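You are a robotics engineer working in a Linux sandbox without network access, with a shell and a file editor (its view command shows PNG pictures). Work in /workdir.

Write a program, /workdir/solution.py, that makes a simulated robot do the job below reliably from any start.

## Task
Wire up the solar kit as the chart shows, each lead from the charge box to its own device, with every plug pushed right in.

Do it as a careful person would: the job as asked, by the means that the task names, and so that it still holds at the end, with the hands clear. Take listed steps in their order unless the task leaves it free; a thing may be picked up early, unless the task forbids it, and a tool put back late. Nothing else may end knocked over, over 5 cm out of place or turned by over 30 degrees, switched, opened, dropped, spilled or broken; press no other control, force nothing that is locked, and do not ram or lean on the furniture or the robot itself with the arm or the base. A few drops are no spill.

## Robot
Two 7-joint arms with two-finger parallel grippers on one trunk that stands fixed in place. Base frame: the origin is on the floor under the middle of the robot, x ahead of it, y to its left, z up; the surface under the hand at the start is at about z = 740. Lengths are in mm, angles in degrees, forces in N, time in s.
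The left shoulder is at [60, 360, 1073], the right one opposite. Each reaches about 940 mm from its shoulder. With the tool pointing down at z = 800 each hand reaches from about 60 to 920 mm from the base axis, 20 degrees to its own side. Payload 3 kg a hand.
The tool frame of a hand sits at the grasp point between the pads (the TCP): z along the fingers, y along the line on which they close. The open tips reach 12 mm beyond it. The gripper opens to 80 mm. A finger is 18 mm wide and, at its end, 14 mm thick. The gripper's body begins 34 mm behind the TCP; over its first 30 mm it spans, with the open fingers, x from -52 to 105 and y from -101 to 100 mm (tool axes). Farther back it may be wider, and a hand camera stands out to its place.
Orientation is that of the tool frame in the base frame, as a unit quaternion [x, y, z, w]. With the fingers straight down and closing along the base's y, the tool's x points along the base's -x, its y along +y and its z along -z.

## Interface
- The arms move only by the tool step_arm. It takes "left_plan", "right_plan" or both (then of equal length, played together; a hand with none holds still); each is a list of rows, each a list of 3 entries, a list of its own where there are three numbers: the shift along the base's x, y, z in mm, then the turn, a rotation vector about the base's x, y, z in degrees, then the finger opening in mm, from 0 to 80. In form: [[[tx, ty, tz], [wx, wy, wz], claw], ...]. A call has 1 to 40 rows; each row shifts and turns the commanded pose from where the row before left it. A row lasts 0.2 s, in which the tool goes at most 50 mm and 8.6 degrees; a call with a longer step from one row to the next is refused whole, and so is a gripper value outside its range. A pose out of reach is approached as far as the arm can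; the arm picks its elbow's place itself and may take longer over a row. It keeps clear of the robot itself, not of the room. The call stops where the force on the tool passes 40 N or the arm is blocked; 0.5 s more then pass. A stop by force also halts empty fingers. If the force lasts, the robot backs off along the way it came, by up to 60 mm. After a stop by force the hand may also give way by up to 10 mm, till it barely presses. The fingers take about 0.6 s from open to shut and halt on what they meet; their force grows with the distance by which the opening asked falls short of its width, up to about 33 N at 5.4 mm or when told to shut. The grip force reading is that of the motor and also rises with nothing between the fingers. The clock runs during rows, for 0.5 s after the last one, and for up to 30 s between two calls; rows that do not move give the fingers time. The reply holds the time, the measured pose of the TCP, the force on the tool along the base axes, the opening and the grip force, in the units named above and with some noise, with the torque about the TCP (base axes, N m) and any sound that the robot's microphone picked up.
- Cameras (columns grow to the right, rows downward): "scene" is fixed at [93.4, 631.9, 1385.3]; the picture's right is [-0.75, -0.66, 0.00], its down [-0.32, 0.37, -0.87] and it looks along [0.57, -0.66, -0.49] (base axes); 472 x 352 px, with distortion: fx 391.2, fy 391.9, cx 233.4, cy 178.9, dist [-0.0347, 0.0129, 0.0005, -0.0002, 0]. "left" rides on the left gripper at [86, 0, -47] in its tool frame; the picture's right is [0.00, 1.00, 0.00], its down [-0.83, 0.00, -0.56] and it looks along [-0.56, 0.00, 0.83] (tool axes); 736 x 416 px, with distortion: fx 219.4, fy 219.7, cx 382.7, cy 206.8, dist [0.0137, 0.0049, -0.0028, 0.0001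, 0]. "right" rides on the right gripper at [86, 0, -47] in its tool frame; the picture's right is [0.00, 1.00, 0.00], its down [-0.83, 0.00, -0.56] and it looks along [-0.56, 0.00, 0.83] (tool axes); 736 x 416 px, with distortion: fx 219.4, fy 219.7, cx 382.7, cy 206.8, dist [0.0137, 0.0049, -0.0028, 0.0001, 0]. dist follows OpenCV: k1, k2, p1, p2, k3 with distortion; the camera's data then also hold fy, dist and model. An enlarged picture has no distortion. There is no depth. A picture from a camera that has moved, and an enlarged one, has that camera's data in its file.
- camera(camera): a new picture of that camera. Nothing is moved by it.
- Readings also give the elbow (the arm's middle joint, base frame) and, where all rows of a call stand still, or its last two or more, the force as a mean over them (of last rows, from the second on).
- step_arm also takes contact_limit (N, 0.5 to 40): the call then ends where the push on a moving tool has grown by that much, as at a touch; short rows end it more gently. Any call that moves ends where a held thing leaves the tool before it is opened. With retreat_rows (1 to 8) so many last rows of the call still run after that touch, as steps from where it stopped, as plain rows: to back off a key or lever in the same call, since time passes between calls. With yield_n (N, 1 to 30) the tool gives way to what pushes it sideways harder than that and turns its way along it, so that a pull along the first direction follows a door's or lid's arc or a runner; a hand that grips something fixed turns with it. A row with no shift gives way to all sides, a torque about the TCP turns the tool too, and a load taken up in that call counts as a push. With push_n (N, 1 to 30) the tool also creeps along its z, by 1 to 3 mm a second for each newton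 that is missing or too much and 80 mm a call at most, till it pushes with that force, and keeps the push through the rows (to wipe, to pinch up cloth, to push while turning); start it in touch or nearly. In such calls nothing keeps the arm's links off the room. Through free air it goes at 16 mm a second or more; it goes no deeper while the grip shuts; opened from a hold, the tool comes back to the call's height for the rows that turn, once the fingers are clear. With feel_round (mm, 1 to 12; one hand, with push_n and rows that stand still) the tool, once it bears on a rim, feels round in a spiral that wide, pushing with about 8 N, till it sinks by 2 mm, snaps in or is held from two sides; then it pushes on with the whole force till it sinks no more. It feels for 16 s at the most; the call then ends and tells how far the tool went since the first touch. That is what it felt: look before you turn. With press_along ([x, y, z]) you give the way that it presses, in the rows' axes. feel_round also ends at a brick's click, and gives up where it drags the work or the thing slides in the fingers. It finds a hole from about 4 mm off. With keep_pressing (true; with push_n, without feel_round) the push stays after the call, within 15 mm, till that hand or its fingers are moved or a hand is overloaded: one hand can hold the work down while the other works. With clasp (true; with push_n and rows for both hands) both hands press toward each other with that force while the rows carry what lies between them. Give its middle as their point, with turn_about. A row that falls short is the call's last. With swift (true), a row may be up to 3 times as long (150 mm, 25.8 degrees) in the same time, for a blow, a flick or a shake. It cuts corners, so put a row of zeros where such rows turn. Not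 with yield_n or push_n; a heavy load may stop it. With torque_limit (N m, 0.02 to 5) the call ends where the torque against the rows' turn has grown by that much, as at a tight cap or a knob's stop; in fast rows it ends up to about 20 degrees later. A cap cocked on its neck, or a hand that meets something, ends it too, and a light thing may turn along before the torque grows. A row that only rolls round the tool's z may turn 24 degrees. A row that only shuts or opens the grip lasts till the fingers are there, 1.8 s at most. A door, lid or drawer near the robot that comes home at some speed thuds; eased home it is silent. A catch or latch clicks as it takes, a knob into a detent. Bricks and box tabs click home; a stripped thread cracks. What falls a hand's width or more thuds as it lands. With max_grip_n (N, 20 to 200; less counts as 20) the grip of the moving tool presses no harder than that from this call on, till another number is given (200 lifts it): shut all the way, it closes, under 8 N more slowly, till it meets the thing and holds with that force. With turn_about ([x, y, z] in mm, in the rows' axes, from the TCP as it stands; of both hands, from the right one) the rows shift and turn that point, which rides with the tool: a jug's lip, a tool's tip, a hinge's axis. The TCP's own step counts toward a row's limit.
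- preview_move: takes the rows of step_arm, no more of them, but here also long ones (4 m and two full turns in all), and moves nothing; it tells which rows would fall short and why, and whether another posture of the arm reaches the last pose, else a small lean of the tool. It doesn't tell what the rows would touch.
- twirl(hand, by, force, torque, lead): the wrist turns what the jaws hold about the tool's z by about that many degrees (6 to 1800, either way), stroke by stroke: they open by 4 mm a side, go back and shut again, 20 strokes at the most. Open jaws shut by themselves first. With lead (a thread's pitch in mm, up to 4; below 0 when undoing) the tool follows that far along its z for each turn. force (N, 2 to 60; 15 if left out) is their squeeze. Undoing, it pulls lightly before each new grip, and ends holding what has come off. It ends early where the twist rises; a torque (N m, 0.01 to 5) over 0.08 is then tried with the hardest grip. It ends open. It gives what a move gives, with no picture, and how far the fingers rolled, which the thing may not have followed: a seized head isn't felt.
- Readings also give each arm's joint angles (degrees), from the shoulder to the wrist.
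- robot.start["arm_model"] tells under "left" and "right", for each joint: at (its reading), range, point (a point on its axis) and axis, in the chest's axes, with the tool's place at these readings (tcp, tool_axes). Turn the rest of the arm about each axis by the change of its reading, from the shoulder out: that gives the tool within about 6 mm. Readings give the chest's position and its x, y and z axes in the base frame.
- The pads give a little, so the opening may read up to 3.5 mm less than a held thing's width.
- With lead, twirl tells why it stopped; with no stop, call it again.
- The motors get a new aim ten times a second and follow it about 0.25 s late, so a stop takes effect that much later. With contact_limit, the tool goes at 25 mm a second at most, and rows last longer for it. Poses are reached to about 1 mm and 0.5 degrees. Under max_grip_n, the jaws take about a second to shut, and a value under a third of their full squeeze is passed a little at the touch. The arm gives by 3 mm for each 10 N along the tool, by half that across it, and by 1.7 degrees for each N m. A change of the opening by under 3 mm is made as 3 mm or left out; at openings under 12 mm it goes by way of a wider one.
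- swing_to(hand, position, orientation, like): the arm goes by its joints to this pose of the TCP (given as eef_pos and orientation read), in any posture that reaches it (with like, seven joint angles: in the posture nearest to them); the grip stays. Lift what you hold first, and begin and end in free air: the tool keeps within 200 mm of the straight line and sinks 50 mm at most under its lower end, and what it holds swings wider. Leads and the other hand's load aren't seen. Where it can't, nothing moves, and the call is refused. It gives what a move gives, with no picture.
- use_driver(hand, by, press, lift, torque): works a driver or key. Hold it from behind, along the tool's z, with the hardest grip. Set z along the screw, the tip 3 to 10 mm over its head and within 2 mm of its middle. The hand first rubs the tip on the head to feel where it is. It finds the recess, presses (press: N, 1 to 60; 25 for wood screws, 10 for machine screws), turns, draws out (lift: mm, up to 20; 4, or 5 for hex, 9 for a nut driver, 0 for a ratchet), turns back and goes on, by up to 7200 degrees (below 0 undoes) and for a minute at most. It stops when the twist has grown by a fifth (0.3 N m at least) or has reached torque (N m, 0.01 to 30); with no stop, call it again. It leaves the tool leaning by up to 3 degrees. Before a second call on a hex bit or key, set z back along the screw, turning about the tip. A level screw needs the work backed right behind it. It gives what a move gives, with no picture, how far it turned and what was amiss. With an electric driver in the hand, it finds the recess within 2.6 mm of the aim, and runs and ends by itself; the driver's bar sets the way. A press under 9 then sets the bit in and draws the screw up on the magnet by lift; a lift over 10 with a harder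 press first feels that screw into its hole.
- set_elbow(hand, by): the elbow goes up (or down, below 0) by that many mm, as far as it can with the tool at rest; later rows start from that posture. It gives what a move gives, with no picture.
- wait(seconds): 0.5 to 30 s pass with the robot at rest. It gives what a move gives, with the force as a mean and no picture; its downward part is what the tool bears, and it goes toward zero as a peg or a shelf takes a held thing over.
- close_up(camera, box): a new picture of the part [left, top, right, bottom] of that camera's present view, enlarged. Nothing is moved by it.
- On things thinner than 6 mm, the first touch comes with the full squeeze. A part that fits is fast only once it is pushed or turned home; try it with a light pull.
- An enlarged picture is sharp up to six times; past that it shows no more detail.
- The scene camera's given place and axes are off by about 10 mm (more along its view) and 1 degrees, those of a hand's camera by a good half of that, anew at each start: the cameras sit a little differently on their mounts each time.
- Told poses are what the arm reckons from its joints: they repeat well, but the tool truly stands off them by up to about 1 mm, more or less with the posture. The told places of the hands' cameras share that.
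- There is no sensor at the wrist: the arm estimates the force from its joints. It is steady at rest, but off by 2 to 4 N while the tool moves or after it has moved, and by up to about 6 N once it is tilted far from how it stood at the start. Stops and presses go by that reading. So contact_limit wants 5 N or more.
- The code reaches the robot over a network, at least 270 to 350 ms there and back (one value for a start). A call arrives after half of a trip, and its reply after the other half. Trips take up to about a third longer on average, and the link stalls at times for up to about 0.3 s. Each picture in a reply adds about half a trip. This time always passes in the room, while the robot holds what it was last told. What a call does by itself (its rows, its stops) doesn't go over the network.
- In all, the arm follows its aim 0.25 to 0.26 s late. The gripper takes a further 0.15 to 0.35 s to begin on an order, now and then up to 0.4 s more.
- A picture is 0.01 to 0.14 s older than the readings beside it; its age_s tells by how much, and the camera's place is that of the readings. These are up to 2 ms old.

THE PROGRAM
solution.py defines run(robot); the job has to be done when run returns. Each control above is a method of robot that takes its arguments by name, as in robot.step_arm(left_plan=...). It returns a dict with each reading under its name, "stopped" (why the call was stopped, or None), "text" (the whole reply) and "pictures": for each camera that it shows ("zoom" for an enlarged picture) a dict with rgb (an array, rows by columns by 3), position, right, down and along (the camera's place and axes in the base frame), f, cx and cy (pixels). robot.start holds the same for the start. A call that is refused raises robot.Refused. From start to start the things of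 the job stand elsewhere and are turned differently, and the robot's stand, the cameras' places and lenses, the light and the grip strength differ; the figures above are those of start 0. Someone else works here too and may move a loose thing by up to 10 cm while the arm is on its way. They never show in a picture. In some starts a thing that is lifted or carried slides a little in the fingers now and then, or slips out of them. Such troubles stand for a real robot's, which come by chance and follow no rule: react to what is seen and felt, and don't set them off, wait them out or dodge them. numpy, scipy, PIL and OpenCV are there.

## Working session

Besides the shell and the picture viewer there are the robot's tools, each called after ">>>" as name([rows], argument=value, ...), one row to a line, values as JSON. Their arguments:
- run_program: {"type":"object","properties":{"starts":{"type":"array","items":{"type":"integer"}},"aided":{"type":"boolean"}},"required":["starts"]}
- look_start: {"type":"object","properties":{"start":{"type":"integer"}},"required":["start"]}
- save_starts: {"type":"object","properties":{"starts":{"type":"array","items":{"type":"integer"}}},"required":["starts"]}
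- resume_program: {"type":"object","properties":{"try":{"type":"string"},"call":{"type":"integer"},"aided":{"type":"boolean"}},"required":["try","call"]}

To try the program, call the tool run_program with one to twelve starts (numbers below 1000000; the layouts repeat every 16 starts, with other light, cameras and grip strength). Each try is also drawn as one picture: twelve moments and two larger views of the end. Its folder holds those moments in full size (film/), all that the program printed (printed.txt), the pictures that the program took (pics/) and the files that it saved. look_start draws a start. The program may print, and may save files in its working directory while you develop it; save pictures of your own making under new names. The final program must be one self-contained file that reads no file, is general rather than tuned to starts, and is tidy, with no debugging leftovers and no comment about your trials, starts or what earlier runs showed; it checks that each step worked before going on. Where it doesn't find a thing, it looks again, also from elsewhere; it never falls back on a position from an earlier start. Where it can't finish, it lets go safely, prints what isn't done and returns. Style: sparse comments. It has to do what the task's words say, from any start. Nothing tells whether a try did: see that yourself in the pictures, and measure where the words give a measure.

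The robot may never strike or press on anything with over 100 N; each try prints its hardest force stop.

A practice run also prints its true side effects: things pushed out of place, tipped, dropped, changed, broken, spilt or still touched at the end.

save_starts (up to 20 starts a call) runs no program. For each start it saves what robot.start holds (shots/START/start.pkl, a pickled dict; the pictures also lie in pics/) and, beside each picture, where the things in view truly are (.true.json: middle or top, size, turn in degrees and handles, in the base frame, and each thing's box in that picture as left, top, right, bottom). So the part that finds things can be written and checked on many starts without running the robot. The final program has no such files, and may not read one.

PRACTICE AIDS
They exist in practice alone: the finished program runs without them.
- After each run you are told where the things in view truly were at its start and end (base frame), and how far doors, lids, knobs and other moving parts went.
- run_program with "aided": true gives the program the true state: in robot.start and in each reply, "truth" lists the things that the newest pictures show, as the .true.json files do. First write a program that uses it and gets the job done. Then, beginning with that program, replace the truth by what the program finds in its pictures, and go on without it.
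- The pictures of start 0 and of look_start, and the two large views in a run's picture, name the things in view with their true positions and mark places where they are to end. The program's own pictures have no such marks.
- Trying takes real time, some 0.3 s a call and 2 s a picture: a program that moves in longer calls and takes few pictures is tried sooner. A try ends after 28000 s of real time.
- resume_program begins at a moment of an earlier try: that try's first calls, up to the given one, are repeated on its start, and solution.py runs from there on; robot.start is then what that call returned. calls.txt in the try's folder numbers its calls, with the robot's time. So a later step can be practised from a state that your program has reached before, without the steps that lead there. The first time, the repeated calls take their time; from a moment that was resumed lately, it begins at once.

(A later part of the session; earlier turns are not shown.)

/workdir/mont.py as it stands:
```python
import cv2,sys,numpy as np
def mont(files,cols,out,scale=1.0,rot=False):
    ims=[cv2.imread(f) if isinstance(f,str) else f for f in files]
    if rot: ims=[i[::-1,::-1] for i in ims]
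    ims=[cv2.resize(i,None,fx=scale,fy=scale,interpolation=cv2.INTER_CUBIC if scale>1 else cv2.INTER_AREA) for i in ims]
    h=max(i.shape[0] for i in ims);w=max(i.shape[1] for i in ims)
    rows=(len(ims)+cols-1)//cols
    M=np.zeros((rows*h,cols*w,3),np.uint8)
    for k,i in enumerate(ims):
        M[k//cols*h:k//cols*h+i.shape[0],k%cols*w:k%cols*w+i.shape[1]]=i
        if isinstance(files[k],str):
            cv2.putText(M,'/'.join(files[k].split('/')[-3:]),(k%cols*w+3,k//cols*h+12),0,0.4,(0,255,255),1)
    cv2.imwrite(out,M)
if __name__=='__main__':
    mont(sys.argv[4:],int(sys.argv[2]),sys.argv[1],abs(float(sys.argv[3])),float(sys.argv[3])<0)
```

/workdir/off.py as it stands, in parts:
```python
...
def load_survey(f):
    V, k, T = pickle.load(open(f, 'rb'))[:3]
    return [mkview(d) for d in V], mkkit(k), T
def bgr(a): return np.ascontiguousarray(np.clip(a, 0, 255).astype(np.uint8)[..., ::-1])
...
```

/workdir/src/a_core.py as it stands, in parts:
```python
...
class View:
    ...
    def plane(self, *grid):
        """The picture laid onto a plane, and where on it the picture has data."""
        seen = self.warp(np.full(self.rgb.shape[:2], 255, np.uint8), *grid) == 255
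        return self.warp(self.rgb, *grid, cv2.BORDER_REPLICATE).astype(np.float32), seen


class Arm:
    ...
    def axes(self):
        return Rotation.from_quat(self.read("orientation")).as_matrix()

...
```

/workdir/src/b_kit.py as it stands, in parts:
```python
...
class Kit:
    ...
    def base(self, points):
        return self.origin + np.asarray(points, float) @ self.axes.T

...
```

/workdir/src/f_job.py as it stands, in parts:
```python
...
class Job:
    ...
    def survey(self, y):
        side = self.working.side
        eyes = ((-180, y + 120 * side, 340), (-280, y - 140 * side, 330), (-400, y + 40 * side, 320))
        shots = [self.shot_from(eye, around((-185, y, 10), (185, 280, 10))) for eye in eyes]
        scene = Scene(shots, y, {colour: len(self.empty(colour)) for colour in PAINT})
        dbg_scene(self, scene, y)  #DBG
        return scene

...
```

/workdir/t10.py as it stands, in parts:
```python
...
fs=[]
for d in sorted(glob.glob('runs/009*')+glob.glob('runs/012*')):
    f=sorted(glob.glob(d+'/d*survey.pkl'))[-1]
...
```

```bash
cd /workdir && cat src/f_job.py src/z_dbg.py src/m1.py; cat brief.py sub.py
```

```text
# ---- the job ----

class Job:
    def __init__(self, robot):
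        self.robot = robot
        readings = dict(robot.start)
        self.arms = [Arm(robot, name, readings) for name in ("left", "right")]
        self.working = None
        self.sockets, self.tried = [], []

    def rest(self, arm):
        arm.go((arm.shoulder + (340, 190 * arm.side, -20), tool(0, 0)))
        arm.raise_elbow()

    def use(self, arm):
        if self.working not in (arm, None):
            self.rest(self.working)
        self.working = arm

    def clear_hand(self):
        """Sets down whatever is still held, opens, and lifts the hand away from the table and the devices."""
        arm = self.working
        if arm is None or arm.kit is None:
            return
        if arm.opening == 0 and arm.read("grip_width") > 0.8:
            x, y, z = arm.place
            low = np.array([min(x, -110), y, tip_drop(arm.tilt) + 4])
            arm.go((arm.kit.base([*low[:2], z]), arm.axes), step=5, contact_limit=TOUCH + 4)
            arm.go((arm.kit.base([*arm.place[:2], low[2]]), arm.axes), step=5, contact_limit=TOUCH)
            arm.grip(arm.read("grip_width") + 10)
        if arm.place[2] < 150:
            x, y, z = arm.kit.local(arm.at - arm.axes[:, 2] * 20 * (arm.axes[0, 2] > 0))
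            stations = [x, y, z], [x - 3, y, max(z + 15, 75)], [min(x, TURNING_LINE), y, 170]
            arm.go(*((arm.kit.base(p), arm.axes) for p in stations), step=24)

    def first_sight_of_box(self):
        ahead = np.array([750.0, 0.0, 790.0])
        for arm in self.arms:
            middle = find_box(View(arm.lens, arm.mount_error), ahead, 0, (100, 200, 40))
            if middle is not None:
                return middle
        for y in (0, 200, -200):
            arm = self.arms[y < 0]
            self.rest(self.arms[y >= 0])
            arm.go(([480, y, 1020], tool(0, 5)))
            middle = find_box(arm.look(around(ahead + Y * y, (120, 320, 60))), ahead + Y * y, 0, (140, 200, 40))
            if middle is not None:
                return middle
        raise Trouble("the charge box was not found")

    def measure_kit(self):
        middle = self.first_sight_of_box()
        self.working, devices = self.arms[0], {}
        for arm in self.arms[::-1]:
            self.use(arm)
            arm.kit = calibrate(arm, middle)
            arm.raise_elbow()
            devices.update(find_devices(arm, arm.kit, 220))
        for arm in self.arms:
            if len(devices) < len(CHART):
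                self.use(arm)
                devices = {**find_devices(arm, arm.kit, 270), **devices}
        for colour, y in BOX_SOCKETS.items():
            if colour in devices:
                self.sockets += [Socket(colour, "charge box", np.array([0, y, SOCKET_HEIGHT])),
                                 Socket(colour, CHART[colour], devices[colour])]

    def empty(self, colour=None):
        return [s for s in self.sockets if not s.filled and colour in (None, s.colour)]

    def shot_from(self, eye, points):
        """A shot from this place of the camera, with the fingers just out of the way of the table."""
        arm = self.working
        arm.opening = 80.0
        camera = arm.mount_at + arm.mount_axes @ arm.mount_error[:3]
        tilt = np.degrees(np.arctan2(-eye[0], eye[2] - 30) - np.arctan2(camera[0] - 9, 12 - camera[2]))
        R = tool(arm.kit.yaw, tilt)
        goal = arm.kit.base(eye) - R @ camera
        arm.go(((arm.at + goal) / 2, tool(arm.kit.yaw + arm.yaw / 2, (arm.tilt + tilt) / 2)), (goal, R), step=48, spin=8.4)
        arm.raise_elbow()
        return Shot(arm.look(arm.kit.base(points)), arm.kit)

    def survey(self, y):
        side = self.working.side
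        eyes = ((-180, y + 120 * side, 340), (-280, y - 140 * side, 330), (-400, y + 40 * side, 320))
        shots = [self.shot_from(eye, around((-185, y, 10), (185, 280, 10))) for eye in eyes]
        scene = Scene(shots, y, {colour: len(self.empty(colour)) for colour in PAINT})
        dbg_scene(self, scene, y)  #DBG
        return scene

    def pair(self, colour):
        return [s for s in self.sockets if s.colour == colour]

    def priced(self, near, moves):
        """The moves for either arm, with what hinders them added to their cost; the cheapest first."""
        priced = []
        for move in sorted(moves, key=lambda m: m.cost):
            if move.wall_gap() < 2.5 or sum(m.cost < move.cost for m in priced) > 3:
                continue
            cost = move.cost + near.hindrance(move)
            cost += 2.5 * sum(kind == move.kind and np.linalg.norm(at - move.at) < 10 for kind, at in self.tried)
            for arm in self.arms:
                strain = arm.strain(move.at, move.yaw, move.tilt) + (arm.strain(move.socket.at - X * 25, 0) if move.socket else 0)
                priced.append(replace(move, arm=arm, cost=cost + strain + 0.5 * (arm is not self.working)))
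        return sorted(priced, key=lambda m: m.cost)

    def lead_cost(self, colour, scene, barring):
        """A lead that is begun comes first, then the one that gets least in the way of the other plugs."""
        if len(self.empty(colour)) == 1:
            return -4.0
        path = wired_path(self.pair(colour))
        return len(barring) + sum(0.5 * ramp(distances(p.at[:2], path), 60, 20) for p in scene.plugs if p.colour != colour)

    def cost_to_twin(self, socket, twin):
        """What it costs the lead's other plug if this socket is filled first."""
        left_over = next(s for s in self.empty(socket.colour) if s is not socket)
        strain = min(arm.strain(twin.at, twin.yaw) + arm.strain(left_over.at - X * 25, 0) for arm in self.arms)
        tail = twin.at - heading(twin.yaw) * 80
        return 9 * socket.bars(twin) + min(strain, 3) / 2 + 3 * ramp(np.linalg.norm(tail - socket.at), 400, 520)

    def options(self, scene, surroundings):
        """All moves, the best first. A plug is only moved aside to make it or another one ready for plugging in."""
        moves, purpose = [], dict.fromkeys(scene.plugs, 14.0)
        for colour in {plug.colour for plug in scene.plugs}:
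            own = [p for p in scene.plugs if p.colour == colour]
            barring = [p for p in scene.plugs if p not in own and any(s.bars(p) for s in self.empty(colour))]
            order, awkward = self.lead_cost(colour, scene, barring), set(own)
            for plug, socket in product(own, self.empty(colour)):
                twins = [p for p in own if p is not plug]
                extra = order + 9 * bool(barring) + sum(self.cost_to_twin(socket, twin) for twin in twins)
                for move in self.priced(surroundings[plug], surroundings[plug].takes(socket)):
                    moves.append(replace(move, cost=move.cost + extra))
                    if move.cost < 3 and not any(socket.bars(twin) for twin in twins):
                        awkward.discard(plug)
            purpose.update({p: min(purpose[p], order + 3) for p in barring or awkward})
            dbg('    lead', colour, 'order %.1f' % order, 'barred by', [p.colour for p in barring], 'awkward', len(awkward))  #DBG
        for plug in sorted(scene.plugs, key=lambda p: -p.at[0]):
            near = surroundings[plug]
            holds = self.priced(near, near.holds())
            moves += [replace(move, cost=move.cost + purpose[plug]) for move in holds]
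            if plug.at[0] > near.open_ground + 8 and not (holds and holds[0].cost < 3):
                plugs, cords = near.in_lane()
                purpose.update({p: min(purpose[p], purpose[plug]) for p in plugs})
                extra = purpose[plug] + 6 * len(plugs) if plugs or cords else min(purpose[plug], -2)
                moves += [replace(move, cost=move.cost + extra) for move in self.priced(near, near.rakes())]
        return sorted(moves, key=lambda m: m.cost)

    def choose(self, scene):
        surroundings = {plug: Surroundings(scene, plug, self.sockets) for plug in scene.plugs}
        for move in self.options(scene, surroundings)[:12]:
            if move.cost < 25:
                self.use(move.arm)
                dbg('MOVE', move.kind, move.plug.colour, move.arm.name, move.at, 'yaw %.0f tilt %.0f open %.0f behind %.0f cost %.1f' % (move.yaw, move.tilt, move.opening, move.behind, move.cost), move.socket.owner if move.socket else '')  #DBG
                if move.arm.reaches(*way_to(move)):
                    return move, surroundings[move.plug]
                self.tried.append((move.kind, move.at))
        return None

    def carry_out(self, move, near):
        self.tried.append((move.kind, move.at))
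        guarded = any(s.filled for s in self.sockets)
        if move.kind == "draw out":
            draw_out(move, near)
            return
        tip = pick_up(move, near, 85 if move.socket else carrying_height(move))
        if move.socket:
            carry(move, move.socket.at, 0, 90, guarded)
            plug_in(move, tip)
            if move.socket.filled:
                return
        next_arm = self.arms[int(self.empty(move.plug.colour)[-1].at[1] < 0)]
        lay_down(move, near.resting_places(move, next_arm), guarded)

    def wire_up(self):
        sights = [0, 300, -300]
        blind = 0
        while self.empty() and blind < 6 and len(self.tried) < MOST_MOVES:
            if sights[0] or blind:
                self.use(self.arms[int(sights[0] < 0 if sights[0] else self.working is self.arms[0])])
            choice = self.choose(self.survey(sights[0]))
            if choice is None:
                blind += 1
                sights.append(sights.pop(0))
                continue
            blind = 0
            try:
                self.carry_out(*choice)
            except (Trouble, self.robot.Refused) as trouble:
                dbg('TROUBLE', trouble)  #DBG
            self.clear_hand()


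import pickle as _pk, time as _tm, re as _re
np.set_printoptions(precision=1, suppress=True, linewidth=200)
cv2.setNumThreads(1)
_D = {'t': 0, 'n': 0, 'truth': None, 'calls': 0}
def dbg(*a):
    with open('dbg.txt', 'a') as f:
        print('%.0f' % _D['t'], *[round(x, 2) if isinstance(x, float) else x for x in a], file=f)
def dbg_move(arm, reply, options):
    _D['t'] = reply['t']
    if 'truth' in reply: _D['truth'] = reply['truth']
    R = arm.axes
    extra = ' '.join(l for l in reply['text'].split('\n') if not l.startswith(('t:', 'left_', 'right_', 'chest', 'left joints', 'right joints', 'stops so far')))
    extra = _re.sub(r'; the commanded pose.*', '', extra).replace('the force on the tool changed by as much as was asked', 'TOUCH')
    dbg('  mv', arm.name[0], arm.at if arm.kit is None else arm.place, 'y%.0f t%.1f' % (np.degrees(np.arctan2(-R[0, 1], R[1, 1])), np.degrees(np.arcsin(-R[2, 0]))), 'w', float(arm.read('grip_width')), 'F', arm.read('ft_force').round().astype(int), 'q', arm.read('joint angles').round().astype(int)[[2, 4, 5, 6]], extra)
def dbg_pic(name, rgb):
    _D['n'] += 1
    cv2.imwrite('d%03d_%s.jpg' % (_D['n'], name), np.clip(rgb, 0, 255).astype(np.uint8)[..., ::-1], [1, 92])
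def dbg_save(name, obj):
    _D['n'] += 1
    _pk.dump(obj, open('d%03d_%s.pkl' % (_D['n'], name), 'wb'))
def _pack(v):
    return {**v.__dict__, 'rgb': cv2.imencode('.jpg', v.rgb[..., ::-1], [1, 97, cv2.IMWRITE_JPEG_SAMPLING_FACTOR, cv2.IMWRITE_JPEG_SAMPLING_FACTOR_444])[1].tobytes()}
def dbg_scene(job, scene, y):
    loose = {c: len(job.empty(c)) for c in PAINT}
    dbg_save('survey', ([_pack(s.view) for s in scene.shots], job.working.kit.__dict__, _D['truth'], y, loose, [(s.colour, s.owner, s.at, s.filled) for s in job.sockets], job.tried, job.working.name))
    dbg('SCENE', _D['n'], 'y', y, 'found %d of %d' % (len(scene.plugs), sum(loose.values())), 'cpu %.0f' % _tm.process_time(), ' '.join('%s(%.0f %.0f %.0f|%.0f)%s' % (p.colour[:3], *p.at, p.yaw, '' if p.score > .55 and p.other > .08 else '?%.2f/%.2f' % (p.score, p.other)) for p in scene.plugs))
def dbg_held(move):
    a = move.arm
    v = a.look(around(a.at - Z * 8, (22, 22, 22)))
    dbg_save('held', ([_pack(v)], a.kit.__dict__, _D['truth'], a.at, a.axes, move.plug.colour, move.behind, move.tilt, move.socket.at))
def dbg_tip(move):
    T = [t for t in _D['truth'] or [] if t['name'] == move.plug.colour + ' plug']
    if T:
        t = min(T, key=lambda t: np.linalg.norm(t['centre'] - move.arm.at))
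        dbg('    true plug-socket', move.arm.kit.local(t['centre']) - move.socket.at, 'in hand', t['centre'] - move.arm.at, 'yaw', wrap(t['yaw'] + 90), 'tilt', t['tilt'])
def run(robot):
    job = Job(robot)
    job.measure_kit()
    job.wire_up()
    for arm in sorted(job.arms, key=lambda a: a is not job.working):
        job.use(arm)
        for y in (60, 310):
            s = job.shot_from((-110, y * arm.side, 270), around((-30, y * arm.side, 52), (45, 150, 10)))
            dbg_save('final', ([_pack(s.view)], arm.kit.__dict__, _D['truth'], [(s.colour, s.owner, s.at, s.filled) for s in job.sockets]))
    job.rest(arm)
    print('empty', [(s.colour, s.owner) for s in job.empty()], len(job.tried))
import sys,glob,re
for d in sorted(glob.glob(f'runs/{sys.argv[1]}'),key=lambda d:int(d.split('start')[1])):
    out=[];n=0
    for l in open(d+'/dbg.txt'):
        w=l.split()
        if len(w)<2: continue
        if w[1]=='SCENE':
            n=w[2]
            if w[6]!=w[8]: out.append(f'<{w[6]}/{w[8]}>')
        elif w[1]=='MOVE':
            m=re.search(r'\[(.*)\] yaw (\S+) tilt (\S+) open (\S+) behind (\S+) cost (\S+) ?(.*)',l); p=[round(float(x)) for x in m[1].split()]
            out.append(f'#{n} {w[2][0].upper()} {w[4][:3]} {w[5][0]}({p[0]},{p[1]}|{m[2]})'+(f'b{m[5]}' if w[2]=='lay' else '')+f' c{float(m[6]):.0f} {m[7][:3]}'.rstrip())
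        elif w[1]=='place': out.append('>'+','.join(str(round(float(x))) for x in re.search(r'\[(.*)\]',l)[1].split()))
        elif w[1]=='TROUBLE': out.append(f'!!{w[0]}s '+' '.join(w[2:])[:38])
        elif w[1]=='seated': out.append('OK'+w[2])
        elif w[1]=='not': out.append('no')
        elif w[1]=='NOTE': out.append(' '.join(w[2:]))
        elif 'passed its limit' in l: out.append('FORCE'+re.search(r'limit at (\d+)',l)[1]+f'@{w[0]}s')
    print(d[5:],' '.join(out),'\n')
def sub(f,a,b):
    f={'A':'a_core','B':'b_kit','C':'c_sight','D':'d_plan','E':'e_hands','F':'f_job','Z':'z_dbg'}.get(f,f); f=f'/workdir/src/{f}.py'
    s=open(f).read(); assert a in s,(f,a); open(f,'w').write(s.replace(a,b))
```

```bash
cd /workdir && python3 brief.py '014_start*' && cat t8.py t13.py off.py t7.py && df -h /workdir | tail -1 && du -sh runs
```

```text
014_start0 #1 D whi l(-55,-80|0) c2 #2 D red l(-56,52|0) c5 #3 L whi l(-129,-67|303)b0 c5 >-150,-168,0 #4 D whi l(-26,-62|0) c-0 #5 L bla l(-144,164|-114)b28 c6 >-186,84,0 #6 P bla l(-122,136|-111) c2 cha OK0 #8 P bla r(-207,71|-23) c-4 rad OK0 #10 L red r(-104,42|89)b-8 c4 >-150,60,-45 #11 D red l(-27,85|0) c0 #12 P whi l(-157,-162|5) c1 lam OK0 #14 L whi l(-94,-52|43)b-8 c1 >-150,-204,-90 !!492s the left hand was held up on its way #15 L whi l(-153,-138|-81)b8 c1 >-318,-84,-90 !!532s the left hand was held up on its way FORCE47@540s #16 L whi l(-220,-44|-105)b28 c0 >-306,-84,-90 #17 L whi l(-294,-60|-119)b28 c0 >-318,-48,-75 #18 L whi l(-314,-22|-108)b28 c0 >-270,-48,-60 #19 P whi l(-272,-42|-88) c-4 cha OK0 #21 P blu l(-170,-39|54) c2 cha OK0 #23 L blu l(-226,-46|7)b28 c-0 >-294,36,60 #24 L blu l(-307,11|61)b28 c0 >-306,84,60 #25 P blu r(-309,79|75) c-0 fan OK0 #27 L red r(-164,84|119)b28 c4 >-294,12,-90 #28 P red l(-122,73|-93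) c1 cha OK0 #30 P red l(-289,20|-103) c-2 bat OK0 #32 L yel l(-204,-107|257)b-8 c4 >-210,-72,30 #33 P yel l(-270,-170|161) c1 cha OK0 #35 L yel l(-231,-26|9)b28 c0 >-150,156,60 

014_start1 #1 L bla l(-108,49|-65)b8 c5 >-306,132,15 #2 D red l(-48,117|0) c4 #3 L red l(-122,130|-108)b0 c3 >-150,156,-75 #4 P red l(-151,162|-84) c0 bat OK0 #6 D red l(-20,138|0) c-0 #7 P red l(-124,154|-101) c-4 cha OK0 #9 P yel r(-204,-158|106) c3 cha OK0 #11 L yel r(-241,-160|93)b0 c-1 >-174,-60,0 #12 P yel l(-182,-60|-3) c-4 pan OK0 #14 D whi l(-55,-134|0) c8 #15 L whi l(-122,-116|273)b0 c5 >-162,-156,0 #16 P whi l(-172,-155|3) c1 lam OK0 #18 P whi l(-44,-119|-5) c-2 cha OK0 #20 P blu r(-122,-60|91) c0 fan OK0 #22 D blu r(-46,-48|0) c-1 #23 P blu r(-126,-58|103) c-2 cha OK0 #25 P bla r(-335,103|-11) c1 rad no OK4 #27 D bla r(-102,43|0) c1 #28 L bla r(-132,33|-4)b-28 c1 !!883s the black plug is not in the fingers a #29 L bla r(-132,34|-4)b-28 c4 !!907s the black plug is not in the fingers a #30 P bla r(-167,36|-4) c4 cha !!926s something lies under the fingers #31 L gre r(-282,-33|44)b0 c4 >-150,-216,-45 #32 P bla r(-154,35|125) c-2 cha !!986s something lies under the fingers #33 P bla l(-158,46|-83) c-3 cha OK0 #35 P gre r(-153,-207|-80) c1 lan OK0 #37 P gre l(-168,90|-71) c5 cha !!1116s something lies under the fingers 

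014_start2 #1 L red l(-141,18|-84)b8 c6 >-318,84,-90 #2 P red l(-106,7|-89) c2 cha OK0 #4 P red l(-317,90|-114) c-2 bat OK0 #6 P yel r(-210,-113|118) c4 cha OK0 #8 L yel r(-249,-119|90)b0 c-1 >-222,-96,0 #9 P yel l(-232,-95|-2) c-4 pan OK0 #11 D whi l(-78,-35|0) c6 #12 P whi l(-129,-71|-50) c2 lam OK0 #14 P whi l(-137,-27|-79) c-4 cha OK0 #16 P gre l(-255,145|-98) c2 cha OK0 #18 L gre l(-222,197|-32)b65 c3 >-150,-72,-30 #19 P gre r(-158,-33|-45) c-4 lan OK0 #21 D blu r(-112,38|0) c7 #22 L blu r(-145,39|85)b-8 c4 >-150,24,-30 #23 P blu r(-165,50|-37) c8 cha no OK4 #25 D blu r(-76,67|0) c5 #26 D blu r(-117,78|0) c8 #27 L blu r(-179,47|75)b-28 c6 >-162,0,-30 #28 L blu r(-143,-18|-62)b-28 c2 >-162,12,-15 #29 P blu r(-176,-9|-36) c-4 fan OK0 #31 L bla l(-148,148|-58)b28 c5 >-174,120,-15 #32 P bla l(-181,119|-27) c2 cha OK0 #34 L bla l(-109,123|-57)b0 c7 !!1064s something lies under the fingers #35 L bla l(-134,126|-20)b28 c1 >-162,252,60 #36 P bla r(-164,239|72) c-2 rad !!1130s something lies under the fingers #37 P bla r(-165,240|61) c-1 rad OK0 

014_start6 #1 P yel r(-232,-184|70) c4 cha OK0 #3 P yel l(-192,-181|-48) c-4 pan OK0 #5 L blu l(-119,-65|294)b28 c4 >-210,0,90 #6 P blu r(-210,-10|107) c1 cha OK0 #8 L blu r(-102,-19|119)b-8 c-1 >-150,48,30 #9 L blu r(-146,52|64)b-8 c0 >-162,-108,-45 #10 P blu r(-174,-124|54) c-4 fan OK0 #12 L gre l(-225,229|-53)b65 c8 >-222,108,-15 #13 P gre l(-228,131|14) c4 cha OK0 #15 D whi l(-92,-149|0) c6 #16 L whi l(-154,-133|286)b-8 c4 >-150,-156,0 #17 D whi l(-59,-136|0) c0 #18 P whi l(-160,-154|19) c1 lam OK0 #20 L whi l(-132,-119|-28)b28 c-0 >-162,-168,-90 #21 P whi l(-163,-163|-88) c-2 cha OK0 #23 L gre l(-170,151|-82)b0 c7 !!758s something lies under the fingers #24 L gre l(-173,178|-82)b28 c8 >-210,180,0 #25 P gre r(-219,180|1) c-1 lan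 OK0 #27 L bla r(-129,83|100)b-28 c12 >-198,96,-15 #28 P bla r(-210,99|-23) c0 cha OK0 #30 L bla r(-106,65|46)b0 c1 !!971s something lies under the fingers #31 D bla r(-86,52|0) c-0 #32 P bla r(-161,56|104) c-3 rad OK0 #34 L red l(-97,104|5)b28 c12 !!1079s something lies under the fingers #35 D red l(-38,106|0) c5 #36 D red l(-38,106|0) c9 

014_start7 #1 D red l(-56,116|0) c-0 #2 P red l(-123,112|-103) c1 bat OK0 #4 D red l(-22,107|0) c-0 #5 P red l(-120,127|-105) c-4 cha OK0 #7 P yel r(-207,-86|99) c4 cha OK0 #9 L yel r(-249,-108|80)b28 c1 #9 L yel r(-246,-89|80)b8 c1 #9 L yel r(-240,-54|80)b-28 c1 #9 L yel r(-249,-108|80)b28 c1 #9 L yel r(-249,-108|80)b28 c1 #9 L yel r(-246,-89|80)b8 c1 #9 L yel l(-249,-108|260)b28 c1 #9 L yel l(-246,-89|260)b8 c2 #9 L yel r(-249,-108|80)b28 c2 #9 L yel l(-249,-108|260)b28 c2 #9 L yel l(-249,-108|260)b28 c2 #9 L yel l(-246,-89|260)b8 c2 FORCE66@309s <2/9> #10 P bla l(-156,76|-67) c4 cha #10 P bla l(-156,76|-67) c5 cha #10 L bla l(-173,195|-123)b-8 c9 #10 L bla l(-173,195|57)b-8 c9 #10 L bla l(-173,195|-123)b-8 c9 #10 L bla l(-173,195|-123)b-8 c10 #10 L bla l(-173,195|57)b-8 c10 #10 L bla l(-169,202|-123)b0 c10 #10 L bla l(-173,195|57)b-8 c10 #10 L bla l(-173,195|-123)b-8 c10 #10 L bla l(-169,202|57)b0 c10 #10 L bla l(-169,202|-123)b0 c10 

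014_start8 #1 D bla l(-78,26|0) c8 #2 L bla l(-138,15|-106)b0 c6 >-150,12,-15 #3 D bla l(-42,18|0) c-1 #4 P yel r(-222,-157|113) c4 cha OK0 #6 P yel l(-189,-125|-28) c-4 pan OK0 #8 L bla l(-126,20|-128)b8 c4 >-150,60,-15 #9 D whi l(-72,-168|0) c8 #10 L whi l(-126,-151|284)b0 c5 >-174,-168,-15 #11 P blu r(-119,-68|72) c1 fan OK0 #13 D blu r(-60,-65|0) c-1 #14 D whi r(-41,-153|0) c0 #15 P blu r(-128,-67|84) c-1 cha OK0 #17 P bla r(-159,48|-10) c0 cha OK0 #19 P bla r(-185,-10|-13) c-4 rad OK0 #21 P whi r(-178,-169|20) c1 cha OK0 #23 P red r(-110,-3|-15) c1 cha !!729s the red plug is not in the fingers as  #24 P gre l(-308,-59|-97) c2 cha OK0 #26 P gre r(-295,-110|-174) c-3 lan OK0 #28 D whi r(-92,-157|0) c7 !!868s the right hand was held up on its way #29 D whi r(-102,-152|0) c3 !!893s the right hand was held up on its way #30 D whi r(-114,-145|0) c6 #31 P whi r(-192,-134|-55) c5 lam !!943s the right hand was held up on its way #32 P whi r(-203,-116|135) c4 lam !!976s something lies under the fingers #33 P whi r(-204,-116|136) c7 lam !!1004s something lies under the fingers <2/3> #34 P red r(-118,-30|16) c8 cha !!1029s something lies under the fingers <2/3> #35 L red r(-104,-80|-4)b-8 c5 >-150,84,45 !!1061s the right hand was held up on its way 

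014_start10 #1 L bla l(-123,117|-79)b28 c6 >-210,96,0 #2 D red l(-48,78|0) c3 #3 L red l(-116,88|-115)b28 c4 >-150,168,-30 #4 D red l(-20,45|0) c1 #5 P red l(-157,169|-37) c1 cha OK0 #7 L red l(-112,76|-121)b8 c-1 >-318,12,-90 #8 P red l(-316,18|-112) c-1 bat OK0 #10 P yel r(-206,-151|113) c3 cha OK0 #12 L yel r(-243,-156|99)b0 c-1 >-198,-108,-15 #13 P yel l(-209,-104|-10) c-4 pan OK0 #15 D whi l(-67,-143|0) c6 #16 L whi l(-123,-138|278)b0 c5 >-198,-84,15 #17 P whi l(-196,-86|57) c2 lam OK0 #19 P gre l(-187,41|-49) c1 cha OK0 #21 L gre l(-207,-37|-29)b-8 c1 >-258,-84,-15 #22 P gre l(-265,-83|-18) c-4 lan OK0 #24 P bla l(-197,97|-11) c0 cha OK0 #26 P bla r(-160,94|-9) c-3 rad OK0 #28 L blu r(-146,-15|82)b45 c6 >-162,72,90 #29 L blu r(-113,17|89)b0 c-1 >-270,-12,90 #30 P blu r(-166,45|89) c0 cha OK0 #32 P blu r(-265,-12|106) c-3 fan no OK4 #34 L whi r(-169,-251|-69)b-8 c-1 >-222,-144,-60 #35 P whi r(-227,-136|-63) c-4 cha OK0 

014_start15 #1 D red l(-52,170|0) c7 #2 P red l(-122,162|-90) c3 bat OK0 #4 D red l(-20,165|0) c1 #5 L red l(-125,170|-94)b0 c-0 >-174,228,-60 #6 P red l(-177,233|-72) c-4 cha OK0 #8 L bla r(-100,-66|57)b-28 c6 >-162,-60,-30 #9 P bla r(-169,-50|-45) c2 rad OK0 #11 L blu r(-120,-18|41)b-8 c1 >-294,12,60 #12 L whi r(-110,-6|107)b8 c-0 >-150,48,30 #13 L bla r(-103,14|-53)b8 c-1 >-210,-264,-30 #14 P bla r(-222,-258|-41) c-4 cha OK0 #16 D whi r(-47,25|0) c-1 #17 P blu r(-164,-33|15) c0 cha OK0 <6/7> #19 L blu r(-280,19|111)b0 c-1 >-294,60,90 #20 P blu r(-289,48|102) c-4 fan OK0 #22 P whi r(-219,16|98) c1 lam OK0 #24 P whi r(-121,32|96) c-3 cha OK0 #26 P gre l(-196,154|-71) c3 cha OK0 #28 P gre r(-239,120|-21) c-4 lan OK0 #30 L yel r(-193,-223|82)b95 c9 !!906s something lies under the fingers #31 L yel r(-158,-95|70)b-8 c10 >-222,-96,0 !!934s the right hand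 was held up on its way FORCE45@944s #32 L yel r(-252,-129|94)b0 c3 >-258,-108,0 #33 P yel r(-266,-109|16) c2 cha OK0 #35 L yel r(-210,-109|-19)b28 c2 >-162,-180,-60 #36 P yel l(-166,-171|-61) c-3 pan OK0 

from off import *
def load(f):
    V,k,T,y,loose,socks,tried,w=pickle.load(open(f,'rb'))
    V=[mkview(d) for d in V]; kit=mkkit(k)
    sc=Scene([Shot(v,kit) for v in V],y,loose); job=fake_job(kit,socks,tried,w)
    return V,kit,T,sc,job
def top(V,kit,i=1,k=1.5):
    img=V[i].plane(kit.base([20,400,3]),-kit.axes[:,1]/k,-kit.axes[:,0]/k,(int(440*k),int(800*k)))[0]
    return bgr(img)
if __name__=='__main__':
    run=sys.argv[1]; fs=[]
    for n in sys.argv[2:]:
        V,kit,T=load_survey(glob.glob(f'runs/{run}*/d{int(n):03d}_survey.pkl')[0])
        im=top(V,kit,1,.8); cv2.putText(im,n,(5,20),0,.7,(255,255,255),2); cv2.imwrite(f'v/t{n}.png',im); fs.append(im)
    while len(fs)%2: fs.append(fs[0]*0)
    cv2.imwrite('v/tops.png',np.vstack([np.hstack(fs[i:i+2]) for i in range(0,len(fs),2)]))
from t8 import *
def why(run,n,col=None,pic=None):
    V,kit,T,sc,job=load(glob.glob(f'runs/{run}/d{n:03d}_survey.pkl')[0])
    for p in sc.plugs:
        if col and p.colour!=col: continue
        near=Surroundings(sc,p,job.sockets); s=job.empty(p.colour)[0]; m=list(near.takes(s))[1]
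        h=near.hindrance(m); cords=near.cords; by={}
        near.cords=cords[:0]; hs=near.hindrance(m)
        for c,P in sc.cords.items():
            near.cords=cords[distances(cords,P)<.01]; x=near.hindrance(m)-hs
            if x>.3: by[c]=round(x,1)
        print(n,p.colour,p.pose.round(1),'sc %.2f'%p.score,'base %.1f solid %.1f'%(m.cost,hs),by,'wall %.0f'%m.wall_gap(),'strain',[round(float(a.strain(m.at,m.yaw)),1) for a in job.arms],'cord',len(p.cord))
        if pic is not None:
            c=kit.base([p.at[0]+70,p.at[1]+80,4]); ims=[bgr(V[1].plane(c,-kit.axes[:,1]/2,-kit.axes[:,0]/2,(280,320))[0])]
            D=np.pad(draw_scene(sc,4),((200,200),(200,200),(0,0))); i=int((sc.corner[0]+420-p.at[0]-70)*2)+200; j=int((sc.corner[1]+800-p.at[1]-80)*2)+200
            pic+=[ims[0],D[i:i+280,j:j+320]]
if __name__=='__main__':
    pic=[]
    for a in sys.argv[1:]:
        r,s,n,c=a.split(':'); why(f'{r}_start{s}',int(n),c,pic)
    while len(pic)%4: pic.append(pic[0]*0)
    cv2.imwrite('v/why.png',np.vstack([np.hstack(pic[i:i+4]) for i in range(0,len(pic),4)]))
import glob, pickle, sys, time
def load_src(*names):
    g = {}
    src = ''.join(open(f).read() for f in sorted(glob.glob('/workdir/src/[a-h]_*.py')))
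    exec(compile(src, 'src', 'exec'), g)
    g['dbg'] = lambda *a: None
    g['dbg_scene'] = lambda *a: None
    g['dbg_pic'] = g['dbg_save'] = g['dbg_move'] = lambda *a: None
    return g
G = load_src(); globals().update({k: v for k, v in G.items() if not k.startswith('__')})
np.set_printoptions(precision=2, suppress=True, linewidth=200)
from mont import mont
def mkview(d):
    v = View.__new__(View); v.__dict__.update(d)
    if isinstance(v.rgb,bytes): v.rgb=np.ascontiguousarray(cv2.imdecode(np.frombuffer(v.rgb,np.uint8),1)[...,::-1])
    return v
def mkkit(d):
    return Kit(d['middle'], d['yaw'])
def load_survey(f):
    V, k, T = pickle.load(open(f, 'rb'))[:3]
    return [mkview(d) for d in V], mkkit(k), T
def bgr(a): return np.ascontiguousarray(np.clip(a, 0, 255).astype(np.uint8)[..., ::-1])
def draw_scene(sc, k=2):
    H,W=sc.SHAPE; img=np.full((H,W,3),120,np.float32)
    for c,P in sc.cords.items():
        ij=((P[:,:2]-sc.corner)/sc.CELL).round().astype(int); img[ij[:,0],ij[:,1]]=PAINT[c]
    img=cv2.resize(img,None,fx=k,fy=k,interpolation=cv2.INTER_NEAREST); img=bgr(img)
    px=lambda p: tuple((((np.asarray(p)[:2]-sc.corner)/sc.CELL+.5)*k)[::-1].round().astype(int).tolist())
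    for P in sc.cords.values():
        for q in P[P[:,2]>6]: cv2.circle(img,px(q),0,(0,128,255) if q[2]<20 else (255,0,255),-1)
    for p in sc.plugs:
        h=p.half; pts=[p.at+p.axes@q for q in ([-15,-h[1],0],[15,-h[1],0],[25,0,0],[15,h[1],0],[-15,h[1],0])]
        cv2.polylines(img,[np.array([px(q) for q in pts])],True,(255,0,255),1)
        for q in p.cord[::2]: cv2.circle(img,px(q),1,(255,255,0) if q[2]<6 else (0,128,255),-1)
    return np.ascontiguousarray(img[::-1,::-1])
def errors(sc,kit,T):
    out=[]
    for p in sc.plugs:
        ts=[t for t in T if t['name']==p.colour+' plug']
        if not ts: out.append((p,None)); continue
        t=min(ts,key=lambda t:np.linalg.norm(kit.local(t['centre'])-p.at))
        out.append((p,np.r_[(p.at-kit.local(t['centre']))@turn(Z,p.yaw),wrap(p.yaw+kit.yaw-t['yaw']-90),90-t['tilt']]))
    return out

def fake_job(kit, sockets=None, tried=(), working='left'):
    class R: start=pickle.load(open('/workdir/shots/0/start.pkl','rb'))
    job=Job(R); job.working=job.arms[working=='right']; job.tried=list(tried)
    for a in job.arms: a.kit=kit; a.reaches=lambda *p: True
    job.rest=lambda a: None
    dev=dict(zip(PAINT,(305,410,200,-195,-425,-305)))
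    job.sockets=[Socket(*s) for s in sockets] if sockets else [Socket(c,o,np.array([0,y,52.])) for c in PAINT for o,y in (('charge box',BOX_SOCKETS[c]),(CHART[c],dev[c]))]
    return job
from t8 import *
G['dbg']=lambda *a: print(a[1][:4],a[2][:3],a[3][0],a[4].round().astype(int),a[5].replace('yaw ','y').replace('tilt ','t').replace('open ','o').replace('behind ','b').replace('cost ','c'),a[6][:3],end='; ') if a[0]=='MOVE' else print(*a) if len(sys.argv)>2 else None
def straight(p,n=45): return np.array([[*(p.at-heading(p.yaw)*(30+5*i))[:2],2] for i in range(n)])
for d in sorted(glob.glob(sys.argv[1])):
    f=sorted(glob.glob(d+'/d*survey.pkl'))[0 if '013' in d else -1]; print(f)
    V,kit,T=load_survey(f)
    sc=Scene([Shot(v,kit) for v in V],0,{c:2 for c in PAINT}); job=fake_job(kit); t0=time.time()
    for k in range(32):
        if not sc.plugs: break
        ch=job.choose(sc)
        if ch is None: print('none'); break
        move,sur=ch; p=move.plug; c=p.colour; job.tried.append((move.kind,move.at))
        sc.plugs.remove(p); sc.cords[c]=sc.cords[c][distances(sc.cords[c][:,:2],np.vstack([p.cord,p.points()])[:,:2])>7]
        if move.socket:
            move.socket.filled=True
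            if not job.empty(c): sc.cords[c]=sc.cords[c][:0]
            continue
        if move.kind=='draw out': q=Plug(c,[sur.open_ground,p.at[1],p.half[2],90*np.sign(p.yaw),0,0])
        else:
            pl=sur.resting_places(move,job.arms[int(job.empty(c)[-1].at[1]<0)])[0]; print('->',pl.astype(int),end='; ')
            q=Plug(c,[*pl[:2],p.half[2],pl[2]+.2*(p.yaw-pl[2]),0,0])
        q.cord=straight(q); sc.plugs.append(q)
    print('%d moves %.1f s'%(k,time.time()-t0))
/dev/vda        252G  2.6G   79G   4% /
1.2G	runs
```

```bash
cd /workdir && python3 t8.py 014_start8 21 23 24 26 28 31 32 35 && grep -n "pop" runs/014_start*/dbg.txt | cut -c1-220
```

```text
runs/014_start0/dbg.txt:294:540   mv l [-217.1  -55.7  152.9] y-84 t-0.2 w 29.0 F [1 0 0] q [ 24 -13  45 -41] heard: pop stopped in row 7 (left hand): the force on the tool passed its limit at 47 N (the readings are from
runs/014_start15/dbg.txt:498:947   mv r [-116.1 -118.5  260.2] y0 t-23.5 w 79.8 F [-2 -1 -1] q [ 1  5 89 13] heard: pop
runs/014_start8/dbg.txt:486:944   mv r [-217.2  -97.2   83.6] y-55 t28.5 w 13.2 F [2 0 0] q [-53  -4  25 100] heard: pop
```

View /workdir/v/tops.png

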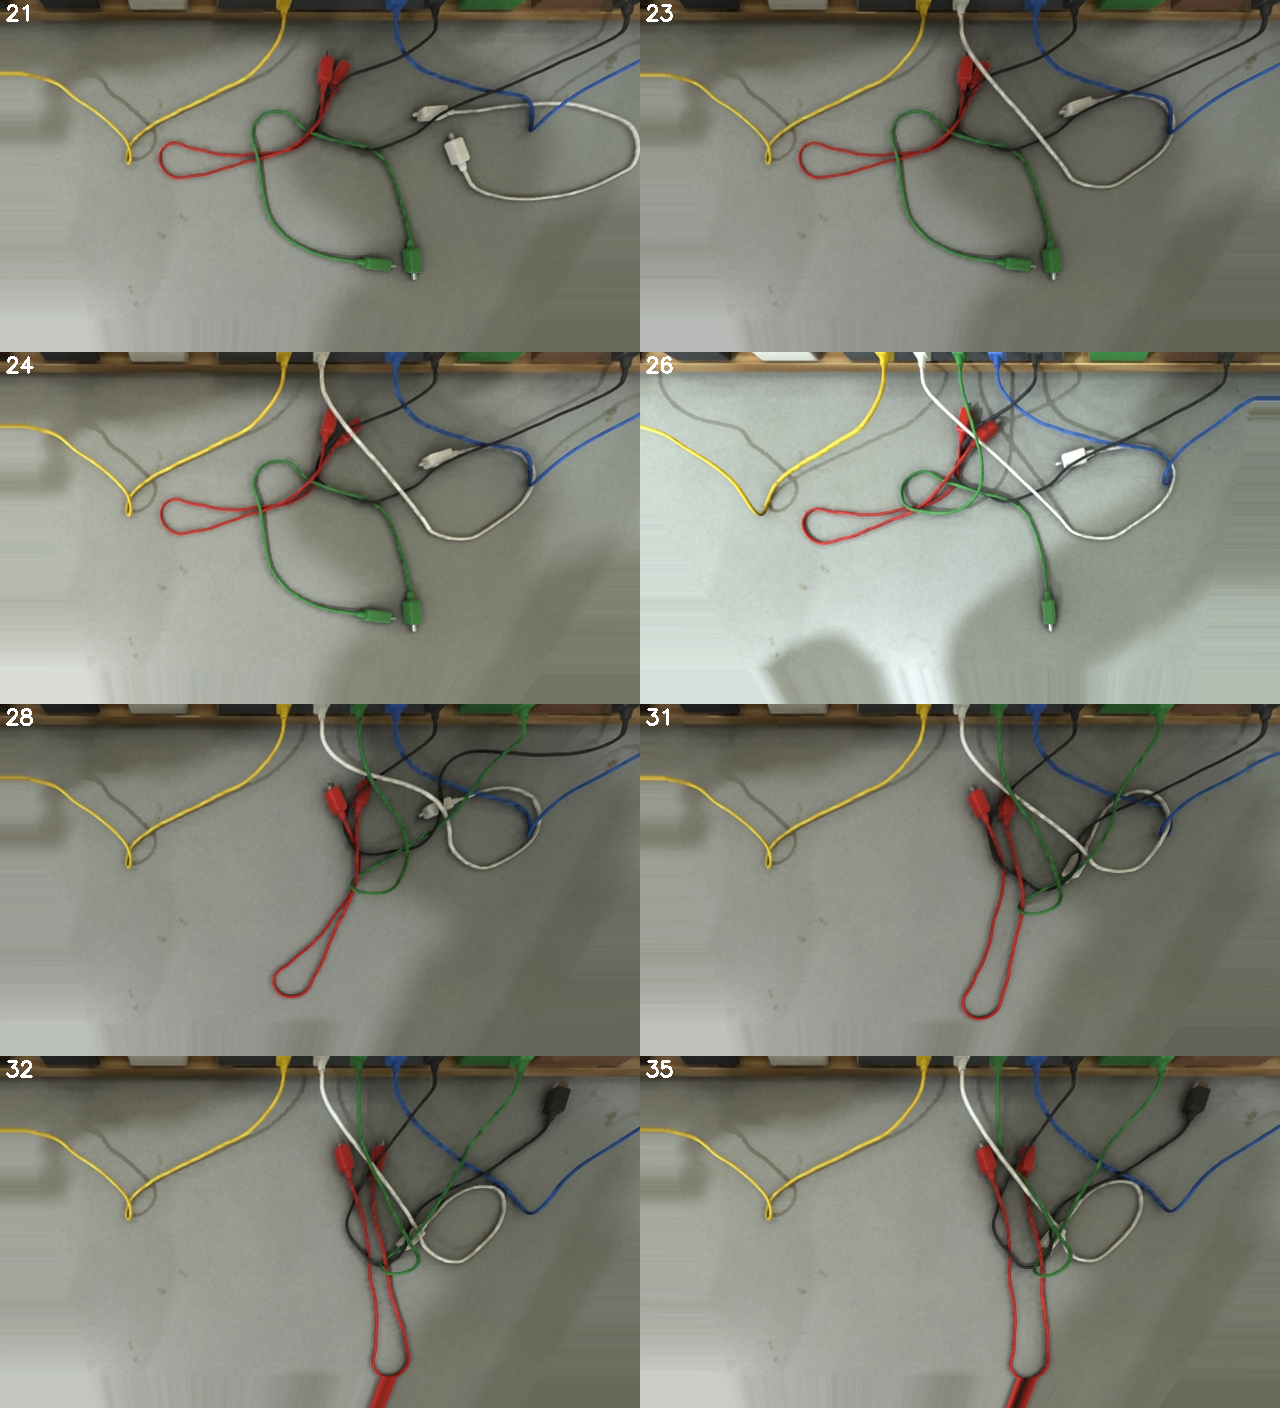

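```bash
cd /workdir && ls -d runs/* | tr '\n' ' ' && cat > t14.py <<'E'
from t8 import *
ims={}
for d in sorted(glob.glob('runs/009*')+glob.glob('runs/012*')+glob.glob('runs/014*')):
    fs=sorted(glob.glob(d+'/d*survey.pkl'))
    if not fs: continue
    s=int(d.split('start')[1])%16
    V,kit,T=load_survey(fs[0])
    k=.4
    acc=np.zeros((int(520*k),int(1000*k),3),np.float32)
    for v in V:
        img,seen=v.plane(kit.base([20,500,3]),-kit.axes[:,1]/k,-kit.axes[:,0]/k,acc.shape[:2]); acc[seen]=img[seen]
    im=bgr(acc); cv2.putText(im,str(s),(5,200),0,.6,(255,255,255),2)
    for x in (-100,-200,-300,-400): cv2.line(im,(195,int((20-x)*k)),(205,int((20-x)*k)),(255,0,255),1)
    ims[s]=im
fs=[ims[s] for s in sorted(ims)]
while len(fs)%4: fs.append(fs[0]*0)
cv2.imwrite('v/lay.png',np.vstack([np.hstack(fs[i:i+4]) for i in range(0,len(fs),4)]))
E
python3 t14.py
```

```text
runs/002_start1 runs/003_start0 runs/004_start0 runs/004_start2 runs/004_start7 runs/005_start7 runs/006_start0 runs/007_start0 runs/008_start0 runs/009_start18 runs/009_start22 runs/009_start24 runs/009_start28 runs/009_start31 runs/009_start39 runs/010_start0 runs/011_start0 runs/012_start17 runs/012_start18 runs/012_start24 runs/012_start26 runs/012_start31 runs/012_start39 runs/013_start0 runs/014_start0 runs/014_start1 runs/014_start10 runs/014_start15 runs/014_start2 runs/014_start6 runs/014_start7 runs/014_start8 
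```

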